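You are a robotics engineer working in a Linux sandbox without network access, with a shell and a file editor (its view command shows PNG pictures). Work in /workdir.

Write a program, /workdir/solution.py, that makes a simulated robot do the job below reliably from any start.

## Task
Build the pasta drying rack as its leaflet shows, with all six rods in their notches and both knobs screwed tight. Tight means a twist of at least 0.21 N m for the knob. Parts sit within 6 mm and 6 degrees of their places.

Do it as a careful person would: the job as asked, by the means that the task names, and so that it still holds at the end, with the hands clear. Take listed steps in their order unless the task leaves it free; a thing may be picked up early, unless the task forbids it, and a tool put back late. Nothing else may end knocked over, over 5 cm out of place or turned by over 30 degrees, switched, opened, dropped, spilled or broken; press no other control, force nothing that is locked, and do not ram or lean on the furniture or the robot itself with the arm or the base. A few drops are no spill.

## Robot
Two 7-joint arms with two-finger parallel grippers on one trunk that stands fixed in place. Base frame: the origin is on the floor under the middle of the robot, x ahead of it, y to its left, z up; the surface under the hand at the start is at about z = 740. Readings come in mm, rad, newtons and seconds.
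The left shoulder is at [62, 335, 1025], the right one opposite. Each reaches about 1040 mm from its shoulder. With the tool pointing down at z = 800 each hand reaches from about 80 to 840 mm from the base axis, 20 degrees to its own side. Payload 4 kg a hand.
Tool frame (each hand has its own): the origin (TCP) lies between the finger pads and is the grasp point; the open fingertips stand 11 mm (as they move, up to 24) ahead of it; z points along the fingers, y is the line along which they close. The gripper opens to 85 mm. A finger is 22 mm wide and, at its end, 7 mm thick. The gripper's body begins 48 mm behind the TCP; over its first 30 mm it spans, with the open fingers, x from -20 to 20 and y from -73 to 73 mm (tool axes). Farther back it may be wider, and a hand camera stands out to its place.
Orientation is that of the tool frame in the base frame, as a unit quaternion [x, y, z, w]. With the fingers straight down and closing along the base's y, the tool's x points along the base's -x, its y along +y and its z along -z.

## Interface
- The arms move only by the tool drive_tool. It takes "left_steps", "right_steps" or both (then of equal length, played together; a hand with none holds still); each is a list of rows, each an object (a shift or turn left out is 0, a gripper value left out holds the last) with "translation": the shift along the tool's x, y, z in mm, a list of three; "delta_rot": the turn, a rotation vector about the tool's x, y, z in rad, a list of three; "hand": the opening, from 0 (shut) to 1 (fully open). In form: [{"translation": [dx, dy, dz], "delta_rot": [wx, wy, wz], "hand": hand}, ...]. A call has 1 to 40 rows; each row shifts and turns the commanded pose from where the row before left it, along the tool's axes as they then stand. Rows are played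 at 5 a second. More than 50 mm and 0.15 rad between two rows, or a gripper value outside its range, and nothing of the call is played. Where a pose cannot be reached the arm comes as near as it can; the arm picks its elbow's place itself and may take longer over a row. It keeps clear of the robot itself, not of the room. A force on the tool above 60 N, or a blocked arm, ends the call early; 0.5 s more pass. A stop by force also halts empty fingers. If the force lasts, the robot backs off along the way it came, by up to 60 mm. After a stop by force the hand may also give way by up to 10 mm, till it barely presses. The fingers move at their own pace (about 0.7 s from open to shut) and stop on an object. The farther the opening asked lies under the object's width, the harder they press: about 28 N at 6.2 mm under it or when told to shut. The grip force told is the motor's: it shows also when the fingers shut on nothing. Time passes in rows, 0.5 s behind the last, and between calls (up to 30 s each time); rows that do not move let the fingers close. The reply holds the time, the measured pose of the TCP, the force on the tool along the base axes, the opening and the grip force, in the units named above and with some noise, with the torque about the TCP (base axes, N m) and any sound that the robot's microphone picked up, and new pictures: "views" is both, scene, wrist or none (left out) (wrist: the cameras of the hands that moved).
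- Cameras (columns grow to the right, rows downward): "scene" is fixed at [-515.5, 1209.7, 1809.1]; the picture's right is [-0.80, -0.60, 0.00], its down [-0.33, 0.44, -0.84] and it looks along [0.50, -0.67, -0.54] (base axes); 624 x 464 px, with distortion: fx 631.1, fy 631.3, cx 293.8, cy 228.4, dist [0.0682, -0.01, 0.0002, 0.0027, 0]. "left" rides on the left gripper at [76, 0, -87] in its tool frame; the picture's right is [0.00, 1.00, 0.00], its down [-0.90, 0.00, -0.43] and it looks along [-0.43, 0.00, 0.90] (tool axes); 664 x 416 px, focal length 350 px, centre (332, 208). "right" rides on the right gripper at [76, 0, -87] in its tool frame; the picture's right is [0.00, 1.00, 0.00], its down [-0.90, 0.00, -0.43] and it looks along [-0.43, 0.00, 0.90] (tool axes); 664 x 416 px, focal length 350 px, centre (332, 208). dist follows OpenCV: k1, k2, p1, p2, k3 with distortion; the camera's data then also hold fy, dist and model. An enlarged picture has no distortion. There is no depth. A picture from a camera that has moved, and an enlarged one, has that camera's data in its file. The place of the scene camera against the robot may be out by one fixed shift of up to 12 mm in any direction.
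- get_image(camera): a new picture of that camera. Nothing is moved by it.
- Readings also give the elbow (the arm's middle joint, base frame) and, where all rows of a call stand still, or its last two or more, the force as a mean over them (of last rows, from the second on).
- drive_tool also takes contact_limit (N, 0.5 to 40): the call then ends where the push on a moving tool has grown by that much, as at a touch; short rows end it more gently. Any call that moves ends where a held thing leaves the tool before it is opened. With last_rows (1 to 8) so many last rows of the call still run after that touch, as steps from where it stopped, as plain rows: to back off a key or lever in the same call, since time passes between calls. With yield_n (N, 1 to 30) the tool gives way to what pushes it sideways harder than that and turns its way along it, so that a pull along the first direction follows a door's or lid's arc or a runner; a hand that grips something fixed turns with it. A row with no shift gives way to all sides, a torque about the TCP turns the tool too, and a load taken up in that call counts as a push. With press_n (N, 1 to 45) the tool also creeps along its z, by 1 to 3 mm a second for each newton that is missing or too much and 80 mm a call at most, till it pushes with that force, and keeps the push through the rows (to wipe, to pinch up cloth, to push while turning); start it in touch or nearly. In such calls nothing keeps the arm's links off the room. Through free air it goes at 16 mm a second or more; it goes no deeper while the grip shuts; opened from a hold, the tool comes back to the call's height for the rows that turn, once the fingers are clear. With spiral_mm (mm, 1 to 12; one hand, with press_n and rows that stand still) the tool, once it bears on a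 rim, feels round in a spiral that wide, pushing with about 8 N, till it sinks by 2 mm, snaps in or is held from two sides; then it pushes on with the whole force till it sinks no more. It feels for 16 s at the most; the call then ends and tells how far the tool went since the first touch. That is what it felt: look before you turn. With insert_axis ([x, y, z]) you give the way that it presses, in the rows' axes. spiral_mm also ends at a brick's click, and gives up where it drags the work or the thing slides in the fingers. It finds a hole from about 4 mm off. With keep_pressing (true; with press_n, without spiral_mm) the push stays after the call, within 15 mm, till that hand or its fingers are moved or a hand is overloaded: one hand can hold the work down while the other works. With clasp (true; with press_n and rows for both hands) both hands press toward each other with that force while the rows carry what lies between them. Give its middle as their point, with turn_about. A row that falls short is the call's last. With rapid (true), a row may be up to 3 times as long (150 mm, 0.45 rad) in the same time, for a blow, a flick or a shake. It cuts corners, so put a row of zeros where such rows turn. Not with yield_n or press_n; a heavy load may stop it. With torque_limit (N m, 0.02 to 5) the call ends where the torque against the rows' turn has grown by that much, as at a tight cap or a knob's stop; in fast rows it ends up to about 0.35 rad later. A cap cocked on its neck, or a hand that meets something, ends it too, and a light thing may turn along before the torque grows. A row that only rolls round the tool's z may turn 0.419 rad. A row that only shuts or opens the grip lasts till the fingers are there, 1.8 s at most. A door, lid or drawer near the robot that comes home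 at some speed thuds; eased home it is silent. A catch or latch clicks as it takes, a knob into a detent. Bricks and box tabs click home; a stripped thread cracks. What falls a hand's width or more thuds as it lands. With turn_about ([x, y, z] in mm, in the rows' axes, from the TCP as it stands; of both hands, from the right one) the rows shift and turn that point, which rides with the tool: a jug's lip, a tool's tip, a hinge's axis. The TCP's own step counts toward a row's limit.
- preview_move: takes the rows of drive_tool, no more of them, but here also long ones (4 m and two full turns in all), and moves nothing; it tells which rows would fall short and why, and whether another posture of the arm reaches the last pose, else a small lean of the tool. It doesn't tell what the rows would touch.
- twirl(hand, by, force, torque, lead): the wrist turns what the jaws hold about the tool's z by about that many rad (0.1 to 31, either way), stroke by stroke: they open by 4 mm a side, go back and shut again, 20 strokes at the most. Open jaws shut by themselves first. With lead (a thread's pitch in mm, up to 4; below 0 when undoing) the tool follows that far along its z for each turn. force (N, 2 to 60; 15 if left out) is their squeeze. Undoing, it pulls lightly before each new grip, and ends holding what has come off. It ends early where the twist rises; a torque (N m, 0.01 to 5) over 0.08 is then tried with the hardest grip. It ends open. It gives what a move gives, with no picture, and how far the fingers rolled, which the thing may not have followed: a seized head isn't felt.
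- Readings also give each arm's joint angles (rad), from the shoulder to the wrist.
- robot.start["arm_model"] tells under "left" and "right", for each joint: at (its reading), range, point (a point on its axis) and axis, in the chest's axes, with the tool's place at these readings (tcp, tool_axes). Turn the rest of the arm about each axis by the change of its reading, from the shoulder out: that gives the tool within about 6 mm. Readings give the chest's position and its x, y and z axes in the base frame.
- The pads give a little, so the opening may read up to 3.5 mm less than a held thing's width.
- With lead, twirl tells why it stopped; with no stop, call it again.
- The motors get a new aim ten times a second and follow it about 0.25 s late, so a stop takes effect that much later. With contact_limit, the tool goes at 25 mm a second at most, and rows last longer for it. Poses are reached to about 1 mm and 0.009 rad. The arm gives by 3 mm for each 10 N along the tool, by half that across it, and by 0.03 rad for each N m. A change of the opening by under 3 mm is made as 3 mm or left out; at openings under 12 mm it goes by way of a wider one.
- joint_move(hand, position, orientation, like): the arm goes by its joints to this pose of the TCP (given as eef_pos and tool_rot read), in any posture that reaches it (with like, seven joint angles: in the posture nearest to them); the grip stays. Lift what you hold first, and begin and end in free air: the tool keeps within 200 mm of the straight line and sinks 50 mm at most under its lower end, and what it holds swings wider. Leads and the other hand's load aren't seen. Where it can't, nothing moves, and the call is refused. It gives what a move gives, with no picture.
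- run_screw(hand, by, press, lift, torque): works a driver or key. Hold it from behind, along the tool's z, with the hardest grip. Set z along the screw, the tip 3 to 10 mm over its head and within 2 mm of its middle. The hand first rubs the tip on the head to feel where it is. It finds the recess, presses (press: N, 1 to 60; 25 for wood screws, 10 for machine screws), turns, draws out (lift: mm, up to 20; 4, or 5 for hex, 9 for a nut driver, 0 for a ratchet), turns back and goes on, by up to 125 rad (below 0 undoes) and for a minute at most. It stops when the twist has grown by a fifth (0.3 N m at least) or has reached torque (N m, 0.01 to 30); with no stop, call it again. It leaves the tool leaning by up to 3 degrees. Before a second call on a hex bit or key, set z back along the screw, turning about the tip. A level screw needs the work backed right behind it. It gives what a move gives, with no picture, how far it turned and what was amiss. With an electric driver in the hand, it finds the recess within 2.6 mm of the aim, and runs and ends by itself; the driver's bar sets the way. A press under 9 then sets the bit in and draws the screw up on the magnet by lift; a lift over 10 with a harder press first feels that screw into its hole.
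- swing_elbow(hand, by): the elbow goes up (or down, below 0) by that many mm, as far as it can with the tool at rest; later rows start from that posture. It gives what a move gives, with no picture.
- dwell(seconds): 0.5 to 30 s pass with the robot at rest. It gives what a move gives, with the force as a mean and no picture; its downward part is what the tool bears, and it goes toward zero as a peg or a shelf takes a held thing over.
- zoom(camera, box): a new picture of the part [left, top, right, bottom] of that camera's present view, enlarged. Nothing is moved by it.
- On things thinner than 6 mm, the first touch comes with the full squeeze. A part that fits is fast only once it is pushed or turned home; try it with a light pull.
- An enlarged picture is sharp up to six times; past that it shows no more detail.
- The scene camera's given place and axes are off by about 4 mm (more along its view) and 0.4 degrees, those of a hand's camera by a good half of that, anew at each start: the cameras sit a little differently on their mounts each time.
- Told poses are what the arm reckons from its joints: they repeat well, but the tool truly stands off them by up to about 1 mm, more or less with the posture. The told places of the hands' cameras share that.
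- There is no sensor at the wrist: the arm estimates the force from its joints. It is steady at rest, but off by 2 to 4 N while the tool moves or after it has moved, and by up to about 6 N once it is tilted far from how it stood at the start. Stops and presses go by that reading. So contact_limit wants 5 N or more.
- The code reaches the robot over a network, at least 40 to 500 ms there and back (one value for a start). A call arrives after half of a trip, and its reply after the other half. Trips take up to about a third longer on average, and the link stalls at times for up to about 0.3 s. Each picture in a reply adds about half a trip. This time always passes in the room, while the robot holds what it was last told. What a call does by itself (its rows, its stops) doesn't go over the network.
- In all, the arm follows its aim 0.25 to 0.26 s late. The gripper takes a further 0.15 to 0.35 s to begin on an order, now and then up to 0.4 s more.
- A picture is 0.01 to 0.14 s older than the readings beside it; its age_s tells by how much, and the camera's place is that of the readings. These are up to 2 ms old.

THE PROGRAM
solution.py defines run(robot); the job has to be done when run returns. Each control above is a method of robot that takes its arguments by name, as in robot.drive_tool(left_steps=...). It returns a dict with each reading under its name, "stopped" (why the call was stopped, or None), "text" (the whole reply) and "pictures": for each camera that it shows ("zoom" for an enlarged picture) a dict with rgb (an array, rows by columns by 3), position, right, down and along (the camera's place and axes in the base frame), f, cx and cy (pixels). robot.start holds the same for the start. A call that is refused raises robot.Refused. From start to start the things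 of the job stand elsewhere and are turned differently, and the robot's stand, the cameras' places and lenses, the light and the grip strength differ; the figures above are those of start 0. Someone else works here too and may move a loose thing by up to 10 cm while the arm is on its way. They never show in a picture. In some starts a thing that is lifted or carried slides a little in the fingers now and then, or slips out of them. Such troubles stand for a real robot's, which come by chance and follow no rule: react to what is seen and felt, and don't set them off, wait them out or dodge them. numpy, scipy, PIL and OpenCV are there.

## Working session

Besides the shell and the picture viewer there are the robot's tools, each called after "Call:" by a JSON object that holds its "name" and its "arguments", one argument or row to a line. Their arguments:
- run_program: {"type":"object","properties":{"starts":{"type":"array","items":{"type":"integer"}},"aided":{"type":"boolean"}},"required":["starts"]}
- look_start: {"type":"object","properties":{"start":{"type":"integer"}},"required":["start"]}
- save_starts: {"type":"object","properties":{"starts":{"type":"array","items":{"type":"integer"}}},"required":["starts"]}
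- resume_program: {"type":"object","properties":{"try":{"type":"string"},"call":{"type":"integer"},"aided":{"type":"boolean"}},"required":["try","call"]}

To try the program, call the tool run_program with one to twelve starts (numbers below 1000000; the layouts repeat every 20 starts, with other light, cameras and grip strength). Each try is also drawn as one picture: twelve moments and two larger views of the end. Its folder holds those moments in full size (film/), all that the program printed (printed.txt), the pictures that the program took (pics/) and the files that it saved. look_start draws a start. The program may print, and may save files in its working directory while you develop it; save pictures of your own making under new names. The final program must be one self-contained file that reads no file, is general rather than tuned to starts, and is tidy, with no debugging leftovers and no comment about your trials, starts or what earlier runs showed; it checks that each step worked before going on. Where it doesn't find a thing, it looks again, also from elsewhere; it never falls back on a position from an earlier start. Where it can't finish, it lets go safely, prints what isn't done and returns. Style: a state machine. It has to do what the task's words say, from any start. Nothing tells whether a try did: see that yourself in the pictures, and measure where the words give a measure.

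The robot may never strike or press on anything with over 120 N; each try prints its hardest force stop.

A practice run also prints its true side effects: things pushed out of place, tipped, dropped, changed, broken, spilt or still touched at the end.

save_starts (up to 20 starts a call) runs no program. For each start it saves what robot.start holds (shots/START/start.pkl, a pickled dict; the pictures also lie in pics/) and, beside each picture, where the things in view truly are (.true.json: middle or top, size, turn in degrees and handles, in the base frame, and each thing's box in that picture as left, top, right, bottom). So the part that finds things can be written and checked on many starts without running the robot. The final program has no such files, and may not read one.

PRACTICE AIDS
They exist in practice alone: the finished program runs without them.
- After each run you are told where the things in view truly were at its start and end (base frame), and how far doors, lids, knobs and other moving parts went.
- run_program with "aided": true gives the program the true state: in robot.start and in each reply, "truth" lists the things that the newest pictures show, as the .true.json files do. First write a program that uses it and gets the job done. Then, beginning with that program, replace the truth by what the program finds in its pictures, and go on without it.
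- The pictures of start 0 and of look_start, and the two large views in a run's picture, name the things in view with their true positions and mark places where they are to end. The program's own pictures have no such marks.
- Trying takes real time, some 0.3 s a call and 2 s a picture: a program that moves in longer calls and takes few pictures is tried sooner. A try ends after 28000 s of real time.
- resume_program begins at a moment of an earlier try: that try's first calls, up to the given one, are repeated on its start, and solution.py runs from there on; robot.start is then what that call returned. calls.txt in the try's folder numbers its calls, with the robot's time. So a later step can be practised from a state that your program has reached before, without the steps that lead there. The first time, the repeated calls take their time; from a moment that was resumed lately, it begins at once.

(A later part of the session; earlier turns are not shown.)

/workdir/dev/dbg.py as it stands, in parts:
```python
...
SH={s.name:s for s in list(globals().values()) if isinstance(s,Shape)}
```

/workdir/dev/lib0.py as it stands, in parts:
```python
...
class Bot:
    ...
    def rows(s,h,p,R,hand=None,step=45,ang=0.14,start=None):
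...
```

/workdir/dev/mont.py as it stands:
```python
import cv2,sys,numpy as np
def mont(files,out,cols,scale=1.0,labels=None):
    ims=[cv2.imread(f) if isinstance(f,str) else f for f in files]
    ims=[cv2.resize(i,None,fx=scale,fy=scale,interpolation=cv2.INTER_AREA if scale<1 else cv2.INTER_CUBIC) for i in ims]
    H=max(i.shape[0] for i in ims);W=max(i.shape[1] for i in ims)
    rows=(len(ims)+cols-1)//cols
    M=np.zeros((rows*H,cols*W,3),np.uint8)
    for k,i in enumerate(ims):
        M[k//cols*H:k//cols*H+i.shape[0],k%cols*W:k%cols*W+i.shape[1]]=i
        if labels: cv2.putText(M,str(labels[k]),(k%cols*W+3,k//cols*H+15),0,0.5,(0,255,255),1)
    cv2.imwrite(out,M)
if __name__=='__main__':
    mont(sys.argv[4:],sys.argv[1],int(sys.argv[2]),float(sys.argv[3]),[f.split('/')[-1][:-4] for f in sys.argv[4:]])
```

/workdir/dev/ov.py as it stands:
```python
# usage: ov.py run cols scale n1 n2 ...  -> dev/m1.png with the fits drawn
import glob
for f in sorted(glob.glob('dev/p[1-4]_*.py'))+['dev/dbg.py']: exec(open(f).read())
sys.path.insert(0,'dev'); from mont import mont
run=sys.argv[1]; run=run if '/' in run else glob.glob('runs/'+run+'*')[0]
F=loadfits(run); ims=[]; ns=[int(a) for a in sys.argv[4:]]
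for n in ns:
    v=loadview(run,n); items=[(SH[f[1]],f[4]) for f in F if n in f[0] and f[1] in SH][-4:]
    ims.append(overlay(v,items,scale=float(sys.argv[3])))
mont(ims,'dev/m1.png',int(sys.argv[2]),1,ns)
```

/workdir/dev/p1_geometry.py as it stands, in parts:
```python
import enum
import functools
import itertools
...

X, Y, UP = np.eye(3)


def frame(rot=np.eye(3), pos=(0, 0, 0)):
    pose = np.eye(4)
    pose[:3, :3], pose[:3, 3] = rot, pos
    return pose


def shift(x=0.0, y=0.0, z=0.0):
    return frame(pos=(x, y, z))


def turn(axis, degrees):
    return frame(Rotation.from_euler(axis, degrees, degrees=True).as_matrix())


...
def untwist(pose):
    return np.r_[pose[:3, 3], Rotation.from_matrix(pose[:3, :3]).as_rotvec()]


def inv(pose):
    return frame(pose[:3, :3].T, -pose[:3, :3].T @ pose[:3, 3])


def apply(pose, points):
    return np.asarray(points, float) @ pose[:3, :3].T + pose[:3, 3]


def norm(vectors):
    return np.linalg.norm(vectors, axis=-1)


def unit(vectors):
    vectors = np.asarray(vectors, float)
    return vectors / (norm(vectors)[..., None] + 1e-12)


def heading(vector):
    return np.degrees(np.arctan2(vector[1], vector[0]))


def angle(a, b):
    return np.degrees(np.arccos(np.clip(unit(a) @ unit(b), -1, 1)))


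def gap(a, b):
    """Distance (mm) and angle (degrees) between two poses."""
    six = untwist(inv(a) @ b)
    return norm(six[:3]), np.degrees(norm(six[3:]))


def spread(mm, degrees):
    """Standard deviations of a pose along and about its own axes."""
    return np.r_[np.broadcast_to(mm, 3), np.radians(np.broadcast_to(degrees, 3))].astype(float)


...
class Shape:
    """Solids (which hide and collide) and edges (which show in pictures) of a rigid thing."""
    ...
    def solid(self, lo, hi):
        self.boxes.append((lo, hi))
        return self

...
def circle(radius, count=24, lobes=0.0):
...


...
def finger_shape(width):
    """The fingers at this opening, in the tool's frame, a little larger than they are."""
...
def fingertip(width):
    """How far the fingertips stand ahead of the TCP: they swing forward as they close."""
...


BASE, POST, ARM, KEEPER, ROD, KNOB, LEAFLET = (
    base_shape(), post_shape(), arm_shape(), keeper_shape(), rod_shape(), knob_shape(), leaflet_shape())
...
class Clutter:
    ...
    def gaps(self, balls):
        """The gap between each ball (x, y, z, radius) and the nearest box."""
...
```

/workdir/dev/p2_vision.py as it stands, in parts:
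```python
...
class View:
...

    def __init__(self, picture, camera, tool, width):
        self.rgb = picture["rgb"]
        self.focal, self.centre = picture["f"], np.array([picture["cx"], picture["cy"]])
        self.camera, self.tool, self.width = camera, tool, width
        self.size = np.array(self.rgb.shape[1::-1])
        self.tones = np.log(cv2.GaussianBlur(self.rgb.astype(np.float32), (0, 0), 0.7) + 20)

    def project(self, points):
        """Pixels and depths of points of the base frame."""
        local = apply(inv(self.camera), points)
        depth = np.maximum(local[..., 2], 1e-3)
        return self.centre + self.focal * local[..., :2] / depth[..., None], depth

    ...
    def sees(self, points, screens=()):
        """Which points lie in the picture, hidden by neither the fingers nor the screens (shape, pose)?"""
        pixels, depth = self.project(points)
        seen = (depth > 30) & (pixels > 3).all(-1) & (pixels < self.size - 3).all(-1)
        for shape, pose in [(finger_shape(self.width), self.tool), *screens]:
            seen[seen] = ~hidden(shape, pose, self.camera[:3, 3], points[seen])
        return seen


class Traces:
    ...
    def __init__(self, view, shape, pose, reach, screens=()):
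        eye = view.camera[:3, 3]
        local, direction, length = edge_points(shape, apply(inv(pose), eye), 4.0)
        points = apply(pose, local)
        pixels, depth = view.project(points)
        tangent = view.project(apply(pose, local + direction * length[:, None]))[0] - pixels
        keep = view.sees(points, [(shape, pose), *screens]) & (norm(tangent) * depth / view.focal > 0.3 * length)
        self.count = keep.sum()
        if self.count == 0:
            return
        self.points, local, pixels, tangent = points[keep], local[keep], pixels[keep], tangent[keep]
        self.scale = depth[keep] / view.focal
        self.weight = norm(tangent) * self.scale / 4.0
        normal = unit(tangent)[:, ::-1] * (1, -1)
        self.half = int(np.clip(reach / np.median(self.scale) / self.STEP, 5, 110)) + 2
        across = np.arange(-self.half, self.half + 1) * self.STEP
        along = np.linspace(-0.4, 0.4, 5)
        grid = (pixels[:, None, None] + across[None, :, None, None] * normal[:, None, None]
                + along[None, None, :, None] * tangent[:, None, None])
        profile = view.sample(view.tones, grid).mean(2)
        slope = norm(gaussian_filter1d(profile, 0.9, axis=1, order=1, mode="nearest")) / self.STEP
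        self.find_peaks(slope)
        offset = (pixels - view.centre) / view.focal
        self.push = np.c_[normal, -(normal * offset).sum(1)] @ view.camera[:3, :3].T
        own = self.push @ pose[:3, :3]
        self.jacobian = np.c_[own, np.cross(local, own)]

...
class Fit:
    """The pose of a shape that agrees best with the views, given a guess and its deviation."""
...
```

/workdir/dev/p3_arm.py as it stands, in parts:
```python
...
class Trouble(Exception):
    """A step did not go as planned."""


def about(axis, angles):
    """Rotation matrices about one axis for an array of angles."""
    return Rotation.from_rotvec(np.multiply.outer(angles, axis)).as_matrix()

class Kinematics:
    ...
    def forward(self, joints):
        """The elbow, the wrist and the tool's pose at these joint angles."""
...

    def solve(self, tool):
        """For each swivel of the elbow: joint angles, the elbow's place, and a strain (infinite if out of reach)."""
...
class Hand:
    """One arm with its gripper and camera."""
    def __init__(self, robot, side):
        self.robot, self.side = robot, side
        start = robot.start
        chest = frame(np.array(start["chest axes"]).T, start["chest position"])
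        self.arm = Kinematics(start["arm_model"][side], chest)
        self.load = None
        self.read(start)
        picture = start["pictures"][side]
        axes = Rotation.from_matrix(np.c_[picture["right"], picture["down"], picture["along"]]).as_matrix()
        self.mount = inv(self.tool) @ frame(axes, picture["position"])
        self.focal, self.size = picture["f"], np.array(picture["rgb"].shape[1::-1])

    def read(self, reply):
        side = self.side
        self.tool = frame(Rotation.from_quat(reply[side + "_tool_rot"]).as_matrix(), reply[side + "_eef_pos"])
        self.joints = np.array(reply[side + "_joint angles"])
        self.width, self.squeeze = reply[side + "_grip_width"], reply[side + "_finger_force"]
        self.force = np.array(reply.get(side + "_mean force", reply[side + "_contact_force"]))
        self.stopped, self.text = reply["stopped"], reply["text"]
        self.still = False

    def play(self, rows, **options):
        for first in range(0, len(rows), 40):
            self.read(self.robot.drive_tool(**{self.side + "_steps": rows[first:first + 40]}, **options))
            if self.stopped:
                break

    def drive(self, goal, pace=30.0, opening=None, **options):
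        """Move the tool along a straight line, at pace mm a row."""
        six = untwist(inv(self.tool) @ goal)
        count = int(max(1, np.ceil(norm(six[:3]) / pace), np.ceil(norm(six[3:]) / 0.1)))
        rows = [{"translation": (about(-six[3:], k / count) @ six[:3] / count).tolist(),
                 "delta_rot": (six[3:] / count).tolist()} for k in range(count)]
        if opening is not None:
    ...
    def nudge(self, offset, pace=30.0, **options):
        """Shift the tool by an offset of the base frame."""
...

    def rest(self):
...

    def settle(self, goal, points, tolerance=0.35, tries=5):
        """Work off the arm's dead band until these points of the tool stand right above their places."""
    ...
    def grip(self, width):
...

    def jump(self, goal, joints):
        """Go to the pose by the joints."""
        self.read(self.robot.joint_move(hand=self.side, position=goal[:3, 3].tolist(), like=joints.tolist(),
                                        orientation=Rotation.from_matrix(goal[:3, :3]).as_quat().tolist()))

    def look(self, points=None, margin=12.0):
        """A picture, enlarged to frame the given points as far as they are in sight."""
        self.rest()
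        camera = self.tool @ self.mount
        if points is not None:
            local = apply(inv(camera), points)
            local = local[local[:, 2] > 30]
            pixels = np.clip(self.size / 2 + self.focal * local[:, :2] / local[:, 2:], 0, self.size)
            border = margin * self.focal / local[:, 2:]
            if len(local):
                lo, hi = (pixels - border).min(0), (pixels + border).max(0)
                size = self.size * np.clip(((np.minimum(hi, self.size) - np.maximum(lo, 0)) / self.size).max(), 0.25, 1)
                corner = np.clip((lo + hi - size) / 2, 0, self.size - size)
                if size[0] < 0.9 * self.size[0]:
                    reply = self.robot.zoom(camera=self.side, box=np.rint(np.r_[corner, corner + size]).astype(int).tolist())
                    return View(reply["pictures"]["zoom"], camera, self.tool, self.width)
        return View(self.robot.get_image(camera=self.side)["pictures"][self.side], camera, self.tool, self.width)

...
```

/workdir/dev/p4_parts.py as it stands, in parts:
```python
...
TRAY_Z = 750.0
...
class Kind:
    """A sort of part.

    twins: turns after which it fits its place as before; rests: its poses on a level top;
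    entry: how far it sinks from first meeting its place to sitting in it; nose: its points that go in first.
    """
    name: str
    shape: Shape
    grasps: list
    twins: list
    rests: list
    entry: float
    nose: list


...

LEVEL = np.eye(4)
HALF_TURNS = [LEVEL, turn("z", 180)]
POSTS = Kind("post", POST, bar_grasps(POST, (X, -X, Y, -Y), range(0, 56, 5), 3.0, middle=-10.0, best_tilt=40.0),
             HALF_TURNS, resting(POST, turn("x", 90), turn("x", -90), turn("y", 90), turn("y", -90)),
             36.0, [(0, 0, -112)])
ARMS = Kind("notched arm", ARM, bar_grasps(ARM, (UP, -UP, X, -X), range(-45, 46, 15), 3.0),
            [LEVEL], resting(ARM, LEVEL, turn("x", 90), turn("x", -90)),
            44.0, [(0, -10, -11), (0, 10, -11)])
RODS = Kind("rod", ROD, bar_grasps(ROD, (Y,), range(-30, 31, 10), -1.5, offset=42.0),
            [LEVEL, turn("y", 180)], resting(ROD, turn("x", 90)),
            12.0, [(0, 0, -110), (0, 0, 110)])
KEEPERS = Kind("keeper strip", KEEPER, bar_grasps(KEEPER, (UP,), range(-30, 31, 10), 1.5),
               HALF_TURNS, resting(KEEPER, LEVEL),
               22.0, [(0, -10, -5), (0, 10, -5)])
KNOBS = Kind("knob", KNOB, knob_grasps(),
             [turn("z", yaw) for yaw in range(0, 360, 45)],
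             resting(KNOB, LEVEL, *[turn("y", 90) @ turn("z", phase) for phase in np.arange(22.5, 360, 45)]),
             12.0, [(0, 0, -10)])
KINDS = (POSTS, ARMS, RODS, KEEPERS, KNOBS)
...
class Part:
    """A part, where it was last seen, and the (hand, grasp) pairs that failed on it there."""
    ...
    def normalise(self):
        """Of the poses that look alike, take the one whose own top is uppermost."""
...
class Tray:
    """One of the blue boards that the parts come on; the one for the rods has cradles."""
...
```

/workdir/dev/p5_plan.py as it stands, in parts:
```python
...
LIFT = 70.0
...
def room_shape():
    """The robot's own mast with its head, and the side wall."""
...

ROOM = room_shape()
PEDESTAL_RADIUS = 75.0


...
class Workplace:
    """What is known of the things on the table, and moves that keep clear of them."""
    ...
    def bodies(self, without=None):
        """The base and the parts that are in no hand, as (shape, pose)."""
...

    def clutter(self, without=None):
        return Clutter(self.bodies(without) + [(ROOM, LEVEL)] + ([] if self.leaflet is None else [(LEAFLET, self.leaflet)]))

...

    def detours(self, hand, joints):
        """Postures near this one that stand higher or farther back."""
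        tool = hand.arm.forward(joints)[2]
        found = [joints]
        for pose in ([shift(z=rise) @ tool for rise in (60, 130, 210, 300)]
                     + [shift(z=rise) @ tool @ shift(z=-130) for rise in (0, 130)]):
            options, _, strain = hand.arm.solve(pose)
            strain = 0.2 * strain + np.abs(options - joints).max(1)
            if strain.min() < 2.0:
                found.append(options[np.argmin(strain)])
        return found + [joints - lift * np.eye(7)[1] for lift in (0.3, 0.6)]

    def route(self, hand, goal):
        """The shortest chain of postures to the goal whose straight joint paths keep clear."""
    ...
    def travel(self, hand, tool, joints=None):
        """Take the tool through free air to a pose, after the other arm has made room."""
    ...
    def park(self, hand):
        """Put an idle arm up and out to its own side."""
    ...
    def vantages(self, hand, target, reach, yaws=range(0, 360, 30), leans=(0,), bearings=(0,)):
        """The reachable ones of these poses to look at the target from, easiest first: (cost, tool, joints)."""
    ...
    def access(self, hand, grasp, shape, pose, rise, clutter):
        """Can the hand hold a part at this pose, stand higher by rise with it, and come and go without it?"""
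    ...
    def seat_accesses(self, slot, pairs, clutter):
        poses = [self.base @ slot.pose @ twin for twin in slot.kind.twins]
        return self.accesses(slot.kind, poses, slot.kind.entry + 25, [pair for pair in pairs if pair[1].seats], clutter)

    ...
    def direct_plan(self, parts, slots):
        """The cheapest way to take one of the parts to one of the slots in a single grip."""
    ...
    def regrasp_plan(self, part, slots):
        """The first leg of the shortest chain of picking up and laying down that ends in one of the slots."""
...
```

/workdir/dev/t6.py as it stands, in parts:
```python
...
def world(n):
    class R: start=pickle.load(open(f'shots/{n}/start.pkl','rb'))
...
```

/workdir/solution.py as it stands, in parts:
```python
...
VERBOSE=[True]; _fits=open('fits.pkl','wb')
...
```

```bash
cd /workdir; python3 - <<'E'
s=open('dev/p4_parts.py').read()
s=s.replace('''    twins: turns after which it fits its place as before; rests: its poses on a level top;
    entry: how far it sinks from first meeting its place to sitting in it; nose: its points that go in first.
    """''','''    twins: turns after which it fits its place as before; rests: its poses on a level top;
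    hover: the height over its seat at which it passes over everything; entry: the height at which it must fit;
    nose: its points that go in first; sights: offsets of the tool (x, y, up) from which its place shows past it.
    """''')
s=s.replace('''    entry: float
    nose: list
''','''    hover: float
    entry: float
    nose: list
    sights: list
''')
s=s.replace("36.0, [(0, 0, -112)])","61.0, 36.0, [(0, 0, -112)], [(0, 0, 0), (0, 0, -19)])")
s=s.replace("44.0, [(0, -10, -11), (0, 10, -11)])","62.0, 29.0, [(0, -10, -11), (0, 10, -11)], [(-25, 36, 0), (-25, -36, -8)])")
s=s.replace("12.0, [(0, 0, -110), (0, 0, 110)])","70.0, 12.0, [(0, 0, -110), (0, 0, 110)], [(-90, 0, 0), (0, 0, -40)])")
s=s.replace("22.0, [(0, -10, -5), (0, 10, -5)])","42.0, 7.0, [(0, -10, -5), (0, 10, -5)], [(-25, 36, 0), (-25, -36, -10)])")
s=s.replace("12.0, [(0, 0, -10)])","36.0, 12.0, [(0, 0, -10)], [(-35, 25, 0), (-35, -25, -14)])")
open('dev/p4_parts.py','w').write(s)
s=open('dev/p5_plan.py').read()
s=s.replace("slot.kind.entry + 25","slot.kind.hover")
s=s.replace('''    def detours(self''','''    def within_reach(self, hand, tool, margin=8.0):
        """Can the tool go straight to this nearby pose?"""
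        joints, _, strain = hand.arm.solve(tool)
        change = np.where(np.isfinite(strain), np.abs(joints - hand.joints).max(1), np.inf)
        if change.min() > 0.9:
            return False
        return self.gaps(hand, np.linspace(hand.joints, joints[np.argmin(change)], 5)[1:]).min() > margin

    def detours(self''')
open('dev/p5_plan.py','w').write(s)
s=open('dev/p3_arm.py').read()
s=s.replace('''    """A step did not go as planned."""
''','''    """A step did not go as planned."""


class Lost(Trouble):
    """A thing is not where it was last seen or held."""
''')
s=s.replace('''        self.load = None
''','''        self.load, self.load_width = None, 0.0
''')
s=s.replace('''        self.still = False

    def play(self, rows, **options):
        for first in range(0, len(rows), 40):
            self.read(self.robot.drive_tool(**{self.side + "_steps": rows[first:first + 40]}, **options))
            if self.stopped:
                break
''','''        self.still = False
        if self.load and self.width < self.load_width - 5:
            name, self.load = self.load.kind.name, None
            raise Lost(f"the {name} slipped out of the {side} hand")

    def play(self, rows, **options):
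        """Play rows; a stop is expected only of a move with a limit."""
        for first in range(0, len(rows), 40):
            self.read(self.robot.drive_tool(**{self.side + "_steps": rows[first:first + 40]}, **options))
            if self.stopped and not options:
                raise Trouble(f"the {self.side} arm was stopped: {self.stopped}")
            if self.stopped:
                break
''')
s=s.replace('''orientation=Rotation.from_matrix(goal[:3, :3]).as_quat().tolist()))
''','''orientation=Rotation.from_matrix(goal[:3, :3]).as_quat().tolist()))
        if self.stopped:
            raise Trouble(f"the {self.side} arm was stopped: {self.stopped}")
''')
open('dev/p3_arm.py','w').write(s)
E
cat > dev/p7_job.py <<'E'


# ----------------------------------------------------------------------------
# The job
# ----------------------------------------------------------------------------

TOUCH = 8.0
THREAD_PITCH = 1.0
TIGHT = 0.30
PECKS = [(0, 0)] + circle(0.9, 4) + circle(1.5, 6)


class State(enum.Enum):
    SURVEY = enum.auto()
    CHOOSE = enum.auto()
    PICK = enum.auto()
    LAY_DOWN = enum.auto()
    ALIGN = enum.auto()
    INSERT = enum.auto()
    SCREW = enum.auto()
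    CHECK = enum.auto()
    RECOVER = enum.auto()
    FINISH = enum.auto()
    END = enum.auto()


class Job:
    """The state machine that builds the rack."""

    def __init__(self, robot):
        self.robot = robot
        self.place = Workplace(robot)
        self.finder = Finder(self.place)
        self.plan = None
        self.troubles = 0

    def run(self):
        state = State.SURVEY
        while state is not State.END:
            try:
                state = getattr(self, state.name.lower())()
            except (Trouble, self.robot.Refused) as trouble:
                print(f"{state.name}: {trouble}")
                self.troubles += 1
                state = State.RECOVER if self.troubles < 1 else State.END

    # Looking

    def look_twice(self, hand, points):
        """Pictures of the points from here and from a little to the side, where the hand then stays."""
        views = [hand.look(points)]
        for side in (65, -65, 35, -35):
            aside = shift(z=15) @ hand.tool @ shift(y=side)
            if self.place.within_reach(hand, aside):
                hand.drive(aside)
                return views + [hand.look(points)]
        return views

    def measure_load(self, hand, views, mm, degrees):
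        """Find the part in the hand. The pads fix it across; along them it may slide and swing."""
        load = hand.load
        across = np.abs(load.pose[1, :3]) > 0.8
        deviation = spread(np.where(across, 0.7, mm), np.where(across, degrees, 0.5))
        if load.kind is KNOBS:
            deviation = spread(mm / 2, (degrees, degrees, 2 * degrees))
        fit = Fit([view.in_tool_frame() for view in views], load.kind.shape, load.pose, deviation)
        if fit.support < 0.55:
            raise Trouble(f"the {load.kind.name} can't be made out in the hand")
        load.pose = fit.pose

    def supports(self, slot):
        """The parts that a slot's part is to sit on, the one that shows best first."""
        filled = {(each.kind, each.end): each.part for each in self.place.slots}
        if slot.kind is RODS:
            return [filled[ARMS, 0], filled[ARMS, 1]]
        kinds = {POSTS: (), ARMS: (POSTS,), KEEPERS: (ARMS, POSTS), KNOBS: (KEEPERS, POSTS)}[slot.kind]
        return [filled[kind, slot.end] for kind in kinds]

    def measure_supports(self, slot, views, mm):
        """Bring the rack's model into line with what these views show of a slot's supports."""
        place, parts = self.place, self.supports(slot)
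        if not parts:
            fit = Fit(views, BASE, place.base, spread((mm, mm, 0.5), (0.1, 0.1, mm / 3)), place.bodies())
            if fit.support < 0.55:
                raise Lost("the base is not where it was")
            place.move_rack(fit.pose @ inv(place.base))
        for order, part in enumerate(parts):
            deviation = spread((mm, mm, 0.7), (0.3, 0.3, 0.8)) if order == 0 else spread((1, 1, 0.4), (0.2, 0.2, 0.8))
            fit = Fit(views, part.kind.shape, part.pose, deviation, place.bodies(part))
            if order == 0 and fit.support < 0.5:
                raise Lost(f"a {part.kind.name} of the rack is not where it was")
            if order == 0:
                top = apply(inv(part.pose), (place.base @ slot.pose)[:3, 3]) * (part.kind is POSTS)
                place.move_rack(shift(*(apply(fit.pose, top) - apply(part.pose, top))))
            if fit.support >= 0.5:
                part.pose = fit.pose

    def seat(self, slot, like):
        """Where the slot's part is to sit on its supports as they stand: the twin pose nearest to like."""
        pose, parts = self.place.base @ slot.pose, self.supports(slot)
        if slot.kind is RODS:
            y = slot.pose[1, 3]
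            near, far = apply(parts[0].pose, (-5, y, 5)), apply(parts[1].pose, (-5, -y, 5))
            skew = heading(far - near) - heading(pose[:3, 2])
            pose = shift(*(near + far) / 2) @ turn("z", skew) @ frame(pose[:3, :3])
        elif parts:
            pose[:3, 3] = apply(parts[-1].pose, (0, 0, 97)) + (slot.pose[2, 3] - 173) * UP
        return min((pose @ twin for twin in slot.kind.twins), key=lambda each: gap(each, like)[1])

    # States

    def survey(self):
        self.finder.survey()
        return State.CHOOSE

    def choose(self):
        place = self.place
        empty = [slot for slot in place.slots if not slot.part]
        if not empty:
            return State.FINISH
        slots = [slot for slot in empty if slot.step == empty[0].step]
        kind = slots[0].kind
        parts = [part for part in place.loose if part.kind is kind]
        if not parts:
            raise Lost(f"no loose {kind.name} is in sight")
        for part in parts:
            part.normalise()
        self.plan = place.direct_plan(parts, slots)
        for part in parts:
            self.plan = self.plan or place.regrasp_plan(part, slots)
        if not self.plan:
            raise Trouble(f"no {kind.name} can be gripped so that it reaches its place")
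        return State.PICK

    def pick(self):
        place, part, pick = self.place, self.plan.part, self.plan.pick
        hand, grasp = pick.hand, pick.grasp
        hand.grip(grasp.opening)
        door = shift(*pick.door) @ part.pose @ grasp.tool
        place.travel(hand, door, pick.joints)
        views = self.look_twice(hand, part.corners)
        fit = Fit(views, part.kind.shape, part.pose, spread(3.0, 1.5), place.bodies(part))
        if fit.support < 0.55:
            raise Lost(f"the {part.kind.name} is not where it was")
        part.pose = fit.pose
        part.normalise()

        tool = part.pose @ grasp.tool
        hand.drive(shift(*pick.door) @ tool)
        near = shift(*pick.door * 0.45) @ tool
        hand.drive(near)
        hand.settle(near, [(0, 0, fingertip(grasp.opening))], 0.7)
        hand.drive(tool, 5, contact_limit=TOUCH)
        hand.rest()
        if gap(hand.tool, tool)[0] > 3.5:
            part.failed += ((hand, grasp),)
            raise Lost(f"the fingers met something on their way to the {part.kind.name}")
        hand.grip(0)
        hand.rest()
        if abs(hand.width - grasp.width) > 4:
            part.failed += ((hand, grasp),)
            raise Lost(f"the fingers missed the {part.kind.name}")

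        place.loose.remove(part)
        hand.load, hand.load_width = Part(part.kind, inv(hand.tool) @ part.pose), hand.width
        hand.load.pose[1, 3] = 0.0
        hand.nudge(LIFT * UP, 15)
        self.measure_load(hand, [hand.look()], 3.0, 3.0)
        return State.ALIGN if self.plan.slot else State.LAY_DOWN

    def lay_down(self):
        put = self.plan.put
        hand = put.hand
        tool = put.pose @ inv(hand.load.pose)
        self.place.travel(hand, shift(z=LIFT) @ tool, put.joints)
        self.measure_load(hand, [hand.look()], 3.0, 3.0)
        tool = put.pose @ inv(hand.load.pose)
        hand.drive(shift(z=14) @ tool)
        hand.drive(shift(z=-4) @ tool, 2, contact_limit=TOUCH - 2)
        part = self.let_go(put)
        self.place.loose.append(part)
        return State.CHOOSE

    def let_go(self, access):
        """Ease off, open and leave; gives the part as it was left."""
        hand = access.hand
        hand.rest()
        if hand.force[2] > 4:
            hand.nudge(0.3 * (hand.force[2] - 2) * UP)
        part = Part(hand.load.kind, hand.tool @ hand.load.pose)
        hand.load = None
        hand.grip(access.grasp.opening)
        hand.nudge(access.door, 15)
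        return part

    def align(self):
        slot, put = self.plan.slot, self.plan.put
        hand, kind = put.hand, slot.kind
        seat = self.seat(slot, put.pose)
        self.place.travel(hand, shift(z=kind.hover) @ seat @ inv(hand.load.pose), put.joints)
        views = []
        for x, y, up in kind.sights:
            tool = shift(z=kind.hover + up) @ seat @ inv(hand.load.pose)
            tool = shift(*(x * unit(tool[:3, 0] * (1, 1, 0)) + y * tool[:3, 1])) @ tool
            if not self.place.within_reach(hand, tool, 1.0):
                tool = shift(z=kind.hover) @ seat @ inv(hand.load.pose) @ shift(y=np.sign(y) * 30)
            hand.drive(tool)
            views.append(hand.look())
            self.measure_load(hand, views[-1:], *((4.0, 4.0) if len(views) == 1 else (1.0, 1.0)))
            self.measure_supports(slot, views, 3.0 if len(views) == 1 else 1.0)
            seat = self.seat(slot, seat)
        hand.drive(shift(z=kind.hover + kind.sights[-1][2]) @ seat @ inv(hand.load.pose))
        return State.SCREW if kind is KNOBS else State.INSERT

    def insert(self):
        slot, put = self.plan.slot, self.plan.put
        hand, kind = put.hand, slot.kind
        seat = self.seat(slot, put.pose)
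        for x, y in PECKS:
            tool = shift(x, y) @ seat @ inv(hand.load.pose)
            start = shift(z=kind.entry + 3) @ tool
            hand.drive(start, 8)
            hand.settle(start, apply(hand.load.pose, kind.nose))
            hand.drive(shift(z=-2) @ tool, 2.5, contact_limit=TOUCH)
            hand.rest()
            if hand.tool[2, 3] - tool[2, 3] < 2.5:
                slot.part = self.let_go(put)
                return State.CHECK
            hand.nudge((start[2, 3] - hand.tool[2, 3]) * UP, 8)
        raise Trouble(f"the {kind.name} doesn't go in")

    def screw(self):
        slot, put = self.plan.slot, self.plan.put
        hand = put.hand
        seat = self.seat(slot, put.pose)
        tool = seat @ inv(hand.load.pose)
        start = shift(z=KNOBS.entry + 3) @ tool
        hand.drive(start, 8)
        hand.settle(start, apply(hand.load.pose, KNOBS.nose))
        hand.drive(tool, 1.0, contact_limit=TOUCH - 2)
        hand.rest()
        print("knob over seat", hand.tool[2, 3] - tool[2, 3], hand.force)
        raise Trouble("stop here")

    def check(self):
        place, slot = self.place, self.plan.slot
        hand, part = self.plan.put.hand, slot.part
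        views = self.look_twice(hand, part.corners)
        fit = Fit(views, part.kind.shape, part.pose, spread(2.0, 1.2), place.bodies(part))
        self.measure_supports(slot, views, 1.5)
        part.pose = fit.pose
        part.normalise()
        mm, degrees = gap(self.seat(slot, part.pose), part.pose)
        print(f"{part.kind.name} placed: {mm:.1f} mm and {degrees:.1f} degrees off its seat")
        return State.CHOOSE

    def finish(self):
        for hand in self.place.hands:
            self.place.park(hand)
        return State.END


def run(robot):
    Job(robot).run()
E
python3 - <<'E'
s=open('/workdir/dev/p2_vision.py').read()
s=s.replace('''    def __init__(self, picture, camera, tool, width):
        self.rgb = picture["rgb"]
''','''    def __init__(self, picture, camera, tool, width, load=None):
        self.rgb = picture["rgb"]
        self.screens = [(finger_shape(width), tool)] + ([(load.kind.shape, tool @ load.pose)] if load else [])
''')
s=s.replace('''    def project(self, points):''','''    def in_tool_frame(self):
        """The same picture for finding what the hand holds."""
        view = copy.copy(self)
        view.camera, view.tool, view.screens = inv(self.tool) @ self.camera, LEVEL, [(self.screens[0][0], LEVEL)]
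        return view

    def project(self, points):''')
s=s.replace("for shape, pose in [(finger_shape(self.width), self.tool), *screens]:","for shape, pose in [*self.screens, *screens]:")
s=s.replace("hidden by neither the fingers nor the screens (shape, pose)?","hidden by neither the hand nor the screens (shape, pose)?")
s=s.replace("keep = view.sees(points, [(shape, pose), *screens])","keep = view.sees(points, [(shape, pose)] + [each for each in screens if each[0] is not BASE or shape is not BASE])")
s=s.replace("""[(shape, pose)] + [each for each in screens if each[0] is not BASE or shape is not BASE]) & (norm(tangent) * depth / view.focal > 0.3 * length)""","""[(shape, pose), *screens]) & (norm(tangent) * depth / view.focal > 0.3 * length)""")
open('/workdir/dev/p2_vision.py','w').write(s)
s=open('/workdir/dev/p1_geometry.py').read()
s=s.replace("import enum\n","import copy\nimport enum\n").replace("X, Y, UP = np.eye(3)\n","X, Y, UP = np.eye(3)\nLEVEL = np.eye(4)\n")
open('/workdir/dev/p1_geometry.py','w').write(s)
s=open('/workdir/dev/p4_parts.py').read()
s=s.replace("LEVEL = np.eye(4)\n","")
open('/workdir/dev/p4_parts.py','w').write(s)
s=open('/workdir/dev/p3_arm.py').read()
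s=s.replace("camera, self.tool, self.width)","camera, self.tool, self.width, self.load)")
open('/workdir/dev/p3_arm.py','w').write(s)
s=open('/workdir/dev/p5_plan.py').read()
s=s.replace('''    def clutter(self''','''    def move_rack(self, change):
        self.base = change @ self.base
        for part in self.built:
            part.pose = change @ part.pose

    def clutter(self''')
s=s.replace("([] if self.leaflet is None else [(LEAFLET, self.leaflet)]))","[(UNSEEN, LEVEL) if self.leaflet is None else (LEAFLET, self.leaflet)])")
s=s.replace("ROOM = room_shape()\n","ROOM = room_shape()\nUNSEEN = Shape(\"anything not yet seen\").solid((200, -550, 0), (1200, 800, 810)).solid((620, -550, 0), (1200, 800, 1010))\n")
open('/workdir/dev/p5_plan.py','w').write(s)
s=open('/workdir/dev/p7_job.py').read()
s=s.replace("spread((mm, mm, 0.5), (0.1, 0.1, mm / 3)), place.bodies())","spread((mm, mm, 0.5), (0.1, 0.1, mm / 3)), place.bodies()[1:])")
open('/workdir/dev/p7_job.py','w').write(s)
E
cat > dev/p6_find.py <<'E'


class Finder:
    """Looks over the table and tells the workplace what lies where."""

    TARGETS = {"right": [(450, -280), (450, -90)], "left": [(620, 130), (430, 120), (410, 350), (410, 560)]}

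    def __init__(self, place):
        self.place = place
        self.calibrated = False

    def overview(self):
        place, views = self.place, []
        for hand in reversed(place.hands):
            hand.grip(85)
            for x, y in self.TARGETS[hand.side]:
                options = place.vantages(hand, (x, y, TRAY_Z), 450, (0,), (0, 10, 20), (180,))
                if options:
                    place.travel(hand, *options[0][1:])
                    views.append((hand, hand.look()))
        return views

    def calibrate(self, hand):
        place, views = self.place, []
        hand.grip(85)
        for yaw, reach, bearings in ((0, 300, (180,)), (90, 240, (90, 135)), (180, 300, (180, 0)), (270, 240, (270, 225))):
            options = place.vantages(hand, place.base[:3, 3] - 15 * UP, reach, (yaw - 20, yaw, yaw + 20), (15, 30),
                                     bearings)
            options = options or place.vantages(hand, place.base[:3, 3] - 15 * UP, reach + 40, (yaw - 20, yaw, yaw + 20),
                                                (20, 40), (heading(hand.arm.shoulder - place.base[:3, 3]),))
            if options:
                place.travel(hand, *options[0][1:])
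                views.append(hand.look())
        place.base = calibrate(hand, views, BASE, place.base, spread((5, 5, 1), (0.15, 0.15, 3)))
E
cat > dev/devhooks.py <<'E'


import pickle as _pk, time as _tm, os as _os, builtins as _bi
_log=open('log.txt','w',buffering=1); _n=[0]; _clock=[0]; VERBOSE=[True]; _fits=open('fits.pkl','wb')
def log(*a):
    _bi.print('%6.1f'%_clock[0],*a,file=_log)
def print(*a):
    log('##',*a)
    if 'placed' not in str(a[0]): _bi.print(*a)
def show(T):
    return '%s %s'%(np.round(T[:3,3],1).tolist(),np.round(Rotation.from_matrix(T[:3,:3]).as_euler('ZYX',degrees=True),1).tolist())
def sh6(six): return '['+' '.join('%.2f'%x for x in six*[1,1,1,57.3,57.3,57.3])+']'
np.set_printoptions(precision=2,suppress=True,linewidth=200)
import warnings; warnings.filterwarnings('ignore','Gimbal')
_look=Hand.look
def _look2(self,*a,**k):
    v=_look(self,*a,**k); _n[0]+=1; v.n=_n[0]
    _pk.dump(dict(png=cv2.imencode('.png',v.rgb)[1],f=v.focal,c=v.centre,camera=v.camera,tool=v.tool,width=v.width,side=self.side,
                  load=self.load and (self.load.kind.name,self.load.pose)),open('v%03d.pkl'%v.n,'wb'))
    return v
Hand.look=_look2
_fit=Fit.__init__
def _fit2(self,views,shape,guess,deviation,screens=(),*a,**k):
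    _fit(self,views,shape,guess,deviation,screens,*a,**k)
    if VERBOSE[0]:
        ns=[getattr(v,'n',0) for v in views]; held=bool(views) and views[0].tool is LEVEL
        log('   fit',shape.name+'*'*held,ns,show(self.pose),'d',sh6(untwist(inv(guess)@self.pose)),'sup %.2f len %d'%(self.support,self.length))
        _pk.dump((ns,shape.name,guess,deviation,self.pose,[(s.name,p) for s,p in screens],self.support,held),_fits); _fits.flush()
Fit.__init__=_fit2
_cal=calibrate
def calibrate(hand,*a):
    VERBOSE[0]=False; m=hand.mount; p=_cal(hand,*a); VERBOSE[0]=True
    log('calibrated',hand.side,len(a[0]),sh6(untwist(inv(m)@hand.mount)),show(p)); return p
_read=Hand.read
def _read2(self,reply):
    self.reply=reply; _clock[0]=reply['clock']
    if reply['stopped']: log('   STOP',self.side,reply['stopped'][:150])
    extra=[l for l in reply['text'].split('\n') if l.strip() and not l.startswith(('left_','right_','clock','chest','left joints','right joints'))]
    if extra and not reply['stopped']: log('   >>',self.side,' | '.join(extra)[:300])
    _read(self,reply)
Hand.read=_read2
_jump=Hand.jump
def _jump2(self,goal,joints):
    t=_clock[0]; _jump(self,goal,joints)
    log('  jump',self.side,show(goal),'dq %.2f'%np.abs(self.joints-joints).max(),'dt %.1f'%(_clock[0]-t))
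Hand.jump=_jump2
_drive=Hand.drive
def _drive2(self,goal,pace=30.0,opening=None,**o):
    _drive(self,goal,pace,opening,**o)
    if o: log('  guarded',self.side,'left',(self.tool[:3,3]-goal[:3,3]).round(1),'F',self.force)
Hand.drive=_drive2
_settle=Hand.settle
def _settle2(self,goal,points,*a,**k):
    t=_clock[0]; _settle(self,goal,points,*a,**k)
    log('  settled',(apply(self.tool,points)-apply(goal,points)).round(2).tolist(),'dt %.1f'%(_clock[0]-t))
Hand.settle=_settle2
E
cat > dev/jobhooks.py <<'E'


_calls=[0]
class _Spy:
    def __init__(self,robot): self._r=robot; self.truth=list(robot.start.get('truth',[]))
    def __getattr__(self,name):
        f=getattr(self._r,name)
        if name in('start','Refused'): return f
        def g(**k):
            _calls[0]+=1; r=f(**k)
            if r.get('truth'):
                for t in r['truth']:
                    self.truth=[o for o in self.truth if not(o['name']==t['name'] and norm(np.subtract(o['centre'],t['centre']))<8)]+[t]
            return r
        return g
def _state(job):
    P=job.place; keep=[(h.robot,) for h in P.hands]
    import io
    class Pk(_pk.Pickler):
        def persistent_id(s,o):
            if o is job.robot: return ('robot',)
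            if isinstance(o,Kind): return ('kind',KINDS.index(o))
            if isinstance(o,Grasp): return ('grasp',)+[(i,k.grasps.index(o)) for i,k in enumerate(KINDS) if o in k.grasps][0]
            if isinstance(o,View): return ('none',)
            if isinstance(o,type) and o.__name__ in _CL: return ('class',o.__name__)
    b=io.BytesIO(); Pk(b).dump(job); return b.getvalue()
_CL={c.__name__:c for c in (Job,Workplace,Finder,Hand,Kinematics,Part,Slot,Tray,Plan,Access)}
def _restore(data,robot):
    import io
    class Up(_pk.Unpickler):
        def persistent_load(s,p):
            return {'robot':lambda:robot,'kind':lambda:KINDS[p[1]],'grasp':lambda:KINDS[p[1]].grasps[p[2]],'none':lambda:None,'class':lambda:_CL[p[1]]}[p[0]]()
    return Up(io.BytesIO(data)).load()
def _wrap(name):
    f=getattr(Job,name)
    def g(self):
        p=self.plan
        log('STATE',name,'call',_calls[0],*([p.part.kind.name,p.pick.hand.side,'tilt %d/%d'%tuple(angle((a.pose@a.pose[:0].sum() if 0 else a.pose@a.grasp.tool)[:3,2],-UP) for a in(p.pick,p.put)),show(p.part.pose),'->',show(p.put.pose)] if name=='pick' else []))
        for h in self.place.hands: h.reply=None
        open('s%04d_%s.pkl'%(_calls[0],name),'wb').write(_state(self))
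        return f(self)
    setattr(Job,name,g)
for _s in State:
    if hasattr(Job,_s.name.lower()): _wrap(_s.name.lower())
def _truth_survey(self):
    W=self.place; views=self.overview(); T=W.robot.truth; W.loose=[]
    _pk.dump(T,open('truth.pkl','wb'))
    for t in T:
        c=shift(*t['centre'])@turn('z',t['yaw']); n=t['name']
        if n=='rack base': W.base=shift(*t['centre'][:2],794)@turn('z',t['yaw'])
        elif 'leaflet' in n: W.leaflet=shift(*t['centre'][:2],740)@turn('z',t['yaw'])@shift(0,-96,0)@turn('x',-29)
        elif n=='post': W.loose.append(Part(POSTS,c@turn('x',90)))
        elif n=='notched arm': W.loose.append(Part(ARMS,c))
        elif n=='rod': W.loose.append(Part(RODS,c@turn('z',90)@turn('x',90)))
        elif n=='keeper strip': W.loose.append(Part(KEEPERS,c))
        elif n=='knob': W.loose.append(Part(KNOBS,c))
    p=min([p for p in W.loose if p.kind is POSTS],key=lambda p:p.pose[1,3]).pose
    W.trays=[Tray(shift(*p[:2,3],750)@turn('z',heading(p[:3,2]))@shift(-36,98),np.array([165,138]),True),
      Tray(shift(*np.mean([p.pose[:3,3] for p in W.loose if p.kind in (RODS,KEEPERS)],0)),np.array([170,135]),False)]
    if SURVEY_ONLY: self.calibrate(W.hands[0]); self.calibrate(W.hands[1]); raise SystemExit
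    for h in W.hands: self.calibrate(h)
SURVEY_ONLY=False; RESUME=None
if not hasattr(Finder,'survey'): Finder.survey=_truth_survey
def run(robot):
    spy=_Spy(robot)
    if RESUME:
        import base64
        job=_restore(base64.b64decode(RESUME[2]),spy); _calls[0]=RESUME[0]
        r=spy.dwell(seconds=0.5)
        for h in job.place.hands: h.read(r)
        log('resumed'); job.run(State[RESUME[1].upper()])
    else:
        try: Job(spy).run()
        except SystemExit: pass
E
sed -i 's/    def run(self):\n        state = State.SURVEY//' dev/p7_job.py
python3 - <<'E'
s=open('/workdir/dev/p7_job.py').read()
s=s.replace("    def run(self):\n        state = State.SURVEY\n","    def run(self, state=State.SURVEY):\n")
open('/workdir/dev/p7_job.py','w').write(s)
s=open('/workdir/dev/ov.py').read()
s=s.replace("dev/p[1-4]_*.py","dev/p[1-6]_*.py").replace("items=[(SH[f[1]],f[4]) for f in F","items=[(SH[f[1]],v.tool@f[4] if f[7] else f[4]) for f in F")
open('/workdir/dev/ov.py','w').write(s)
E
cat > dev/resume.sh <<'E'
#!/bin/bash
# resume.sh state.pkl : dev build that resumes from a saved state
cd /workdir; dev/build.sh; b=$(basename $1 .pkl); n=$((10#${b:1:4})); echo "RESUME=($n,'${b:6}','$(base64 -w0 $1)')" >> solution.py; [ -n "$2" ] && cat $2 >> solution.py; python3 -m py_compile solution.py
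E
chmod +x dev/resume.sh; dev/build.sh
```

```text
(no output)
```

Call:
{"name": "run_program", "arguments": {
  "starts": [15],
  "aided": true
}}

```text
start 15: the program ran to its end; ended at 19 s after 5 calls; force stops 0; side effects: none; picture: runs/009_start15/film.png
truly, at the start (base frame, mm): rack base middle [395.0, 171.0, 767.0], turned -16.0 degrees; post middle [446.0, 355.0, 764.0], turned 90.0 degrees; notched arm middle [449.0, 485.0, 761.0], turned -90.0 degrees; keeper strip middle [492.0, -157.0, 763.0], turned -176.0 degrees; post middle [446.0, 417.0, 764.0], turned 90.0 degrees; notched arm middle [449.0, 549.0, 761.0], turned -90.0 degrees; keeper strip middle [537.0, -154.0, 763.0], turned -176.0 degrees; rod middle [263.0, -171.0, 764.0], turned -86.0 degrees; rod middle [300.0, -169.0, 764.0], turned -86.0 degrees; rod middle [337.0, -166.0, 764.0], turned -86.0 degrees; rod middle [374.0, -164.0, 764.0], turned -86.0 degrees; rod middle [411.0, -162.0, 764.0], turned -86.0 degrees; rod middle [448.0, -160.0, 764.0], turned -86.0 degrees; knob middle [301.0, 550.0, 760.0], turned -45.0 degrees; knob middle [290.0, 461.0, 760.0], turned -149.0 degrees; pasta rack leaflet middle [738.0, 151.0, 873.0], turned -98.0 degrees
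truly, at the end (base frame, mm): rack base middle [395.0, 171.0, 767.0], turned -16.0 degrees; post middle [446.0, 355.0, 764.0], turned 90.0 degrees; notched arm middle [449.0, 485.0, 761.0], turned -90.0 degrees; keeper strip middle [492.0, -157.0, 763.0], turned -176.0 degrees; post middle [446.0, 417.0, 764.0], turned 90.0 degrees; notched arm middle [449.0, 549.0, 761.0], turned -90.0 degrees; keeper strip middle [537.0, -154.0, 763.0], turned -176.0 degrees; rod middle [263.0, -171.0, 764.0], turned -86.0 degrees; rod middle [300.0, -169.0, 764.0], turned -86.0 degrees; rod middle [337.0, -166.0, 764.0], turned -86.0 degrees; rod middle [374.0, -164.0, 764.0], turned -86.0 degrees; rod middle [411.0, -162.0, 764.0], turned -86.0 degrees; rod middle [448.0, -160.0, 764.0], turned -86.0 degrees; knob middle [301.0, 550.0, 760.0], turned -45.0 degrees; knob middle [290.0, 461.0, 760.0], turned -149.0 degrees; rod board middle [404.0, -162.0, 753.0], turned -86.0 degrees
SURVEY: the right arm was stopped: stopped (right hand): the arm was blocked (upper arm on something outside); the commanded pose is now the measured one
```

```bash
cd /workdir; cut -c1-200 runs/009_start15/log.txt; cat runs/009_start15/calls.txt | cut -c1-300; ls runs/009_start15/film
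```

```text
   0.0 STATE survey call 0
   4.1   jump left [359.8, 600.1, 1154.8] [-90.0, 0.0, 180.0] dq 0.02 dt 2.8
   9.9   jump right [435.2, -307.4, 958.0] [-64.1, 16.9, 169.2] dq 0.03 dt 5.8
  15.6   jump right [382.6, -280.3, 1009.9] [60.2, 0.5, -160.1] dq 0.01 dt 5.7
  19.1    STOP right stopped (right hand): the arm was blocked (upper arm on something outside); the commanded pose is now the measured one
  19.1 ## SURVEY: the right arm was stopped: stopped (right hand): the arm was blocked (upper arm on something outside); the commanded pose is now the measured one
1 1.3 s drive_tool
2 4.1 s joint_move
3 9.9 s joint_move
4 15.6 s joint_move
5 19.1 s joint_move
00_0s.png
01_0s.png
02_10s.png
03_10s.png
04_10s.png
05_10s.png
06_16s.png
07_16s.png
08_16s.png
09_16s.png
10_19s.png
11_19s.png
```

View /workdir/runs/009_start15/film.png

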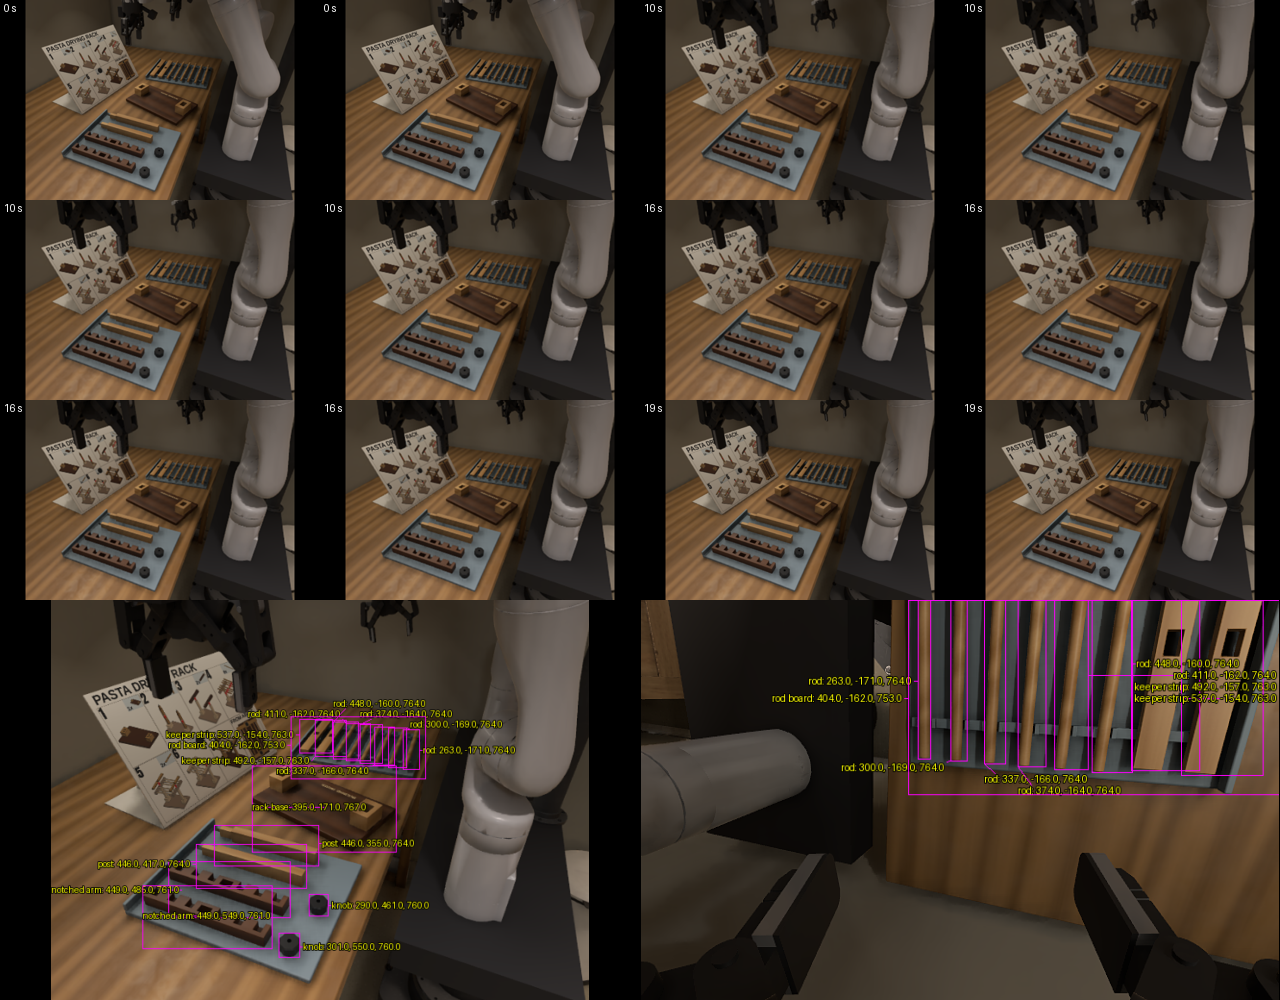

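```bash
cd /workdir; cat > dev/t7.py <<'E'
exec(open('dev/t6.py').read().split("if __name__")[0])
W=world(15); W.loose=[]; W.base=None; W.leaflet=None; R=W.hands[1]
print(R.joints)
o=W.vantages(R,(450,-280,750),450,(0,),(0,10,20),(180,))
for c,T,q in o: print(c,show(T),q)
ch=W.route(R,o[0][2])
for a,b in zip(ch,ch[1:]):
    for q in np.linspace(a,b,10):
        e,w,T=R.arm.forward(q); print(q,e.round(),w.round(),T[:3,3].round(),W.gaps(R,[q]))
for n in range(20):
    s=pickle.load(open(f'shots/{n}/start.pkl','rb')); print(n,s['right_elbow'],end='; ')
E
python3 dev/t7.py; ls runs/009_start15/ runs/009_start15/pics; tail -5 runs/009_start15/printed.txt | cut -c1-300; python3 dev/mont.py dev/m1.png 4 0.6 shots/{0,1,2,3,5,8,12,13,14,15,17,18}/pics/000_scene.png
```

```text
[ 0.62  0.54  1.09  1.55 -0.48  1.35 -2.62]
1.5398805611450679 [368.62, -280.21, 1083.22] [-180.0, -2.08, -180.0] [-1.12  0.34 -1.68  1.71  0.32  1.51  2.55]
1.7761782188847417 [427.72, -280.21, 1092.29] [-180.0, -12.08, -180.0] [ 0.86  0.53  1.29  1.38 -0.43  1.79 -2.76]
4.712210954227819 [487.49, -280.21, 1090.96] [180.0, -22.08, 180.0] [-0.03  0.59 -0.26  0.98  0.07  1.96  2.94]
[ 0.62  0.54  1.09  1.55 -0.48  1.35 -2.62] [ 244. -209. 1383.] [ 513. -355. 1311.] [ 514. -354. 1001.] [94.]
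[ 0.43  0.52  0.78  1.57 -0.4   1.36 -2.05] [ 255. -249. 1389.] [ 526. -363. 1277.] [ 486. -340.  971.] [71.68]
[ 0.23  0.49  0.47  1.59 -0.31  1.38 -1.48] [ 258. -289. 1394.] [ 530. -365. 1256.] [ 459. -323.  957.] [70.49]
[ 0.04  0.47  0.17  1.6  -0.22  1.4  -0.9 ] [ 252. -328. 1399.] [ 526. -362. 1249.] [ 435. -307.  958.] [92.67]
[-0.15  0.45 -0.14  1.62 -0.13  1.42 -0.33] [ 239. -363. 1404.] [ 516. -354. 1255.] [ 415. -295.  969.] [84.28]
[-0.35  0.43 -0.45  1.64 -0.04  1.44  0.25] [ 220. -394. 1409.] [ 499. -344. 1274.] [ 397. -286.  987.] [94.08]
[-0.54  0.41 -0.76  1.66  0.05  1.45  0.82] [ 195. -419. 1413.] [ 475. -331. 1301.] [ 383. -280. 1010.] [68.77]
[-0.73  0.38 -1.06  1.67  0.14  1.47  1.4 ] [ 167. -438. 1417.] [ 444. -316. 1333.] [ 370. -278. 1035.] [49.83]
[-0.93  0.36 -1.37  1.69  0.23  1.49  1.97] [ 137. -450. 1421.] [ 406. -297. 1366.] [ 360. -276. 1061.] [37.63]
[-1.12  0.34 -1.68  1.71  0.32  1.51  2.55] [ 107. -456. 1424.] [ 363. -275. 1397.] [ 351. -275. 1087.] [32.19]
0 [175.2, -210.3, 1412.0]; 1 [187.0, -412.9, 1417.1]; 2 [249.0, -249.2, 1392.0]; 3 [252.0, -419.0, 1388.0]; 4 [146.0, -384.0, 1433.1]; 5 [218.9, -460.9, 1392.1]; 6 [168.1, -395.2, 1426.1]; 7 [224.8, -245.0, 1402.9]; 8 [183.0, -416.0, 1418.0]; 9 [213.8, -255.0, 1408.9]; 10 [162.9, -367.9, 1430.9]; 11 [273.9, -210.0, 1366.7]; 12 [283.9, -277.1, 1377.0]; 13 [234.1, -234.9, 1396.0]; 14 [238.0, -240.9, 1395.9]; 15 [244.1, -209.0, 1383.0]; 16 [204.1, -421.0, 1410.1]; 17 [194.9, -269.1, 1419.0]; 18 [141.0, -216.1, 1422.1]; 19 [188.9, -392.9, 1420.0]; runs/009_start15/:
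calls.txt
film
film.png
fits.pkl
log.txt
pics
printed.txt
s0000_survey.pkl
solution.py

runs/009_start15/pics:
000_left.json
000_left.png
000_right.json
000_right.png
000_scene.json
000_scene.png
SURVEY: the right arm was stopped: stopped (right hand): the arm was blocked (upper arm on something outside); the commanded pose is now the measured one
```

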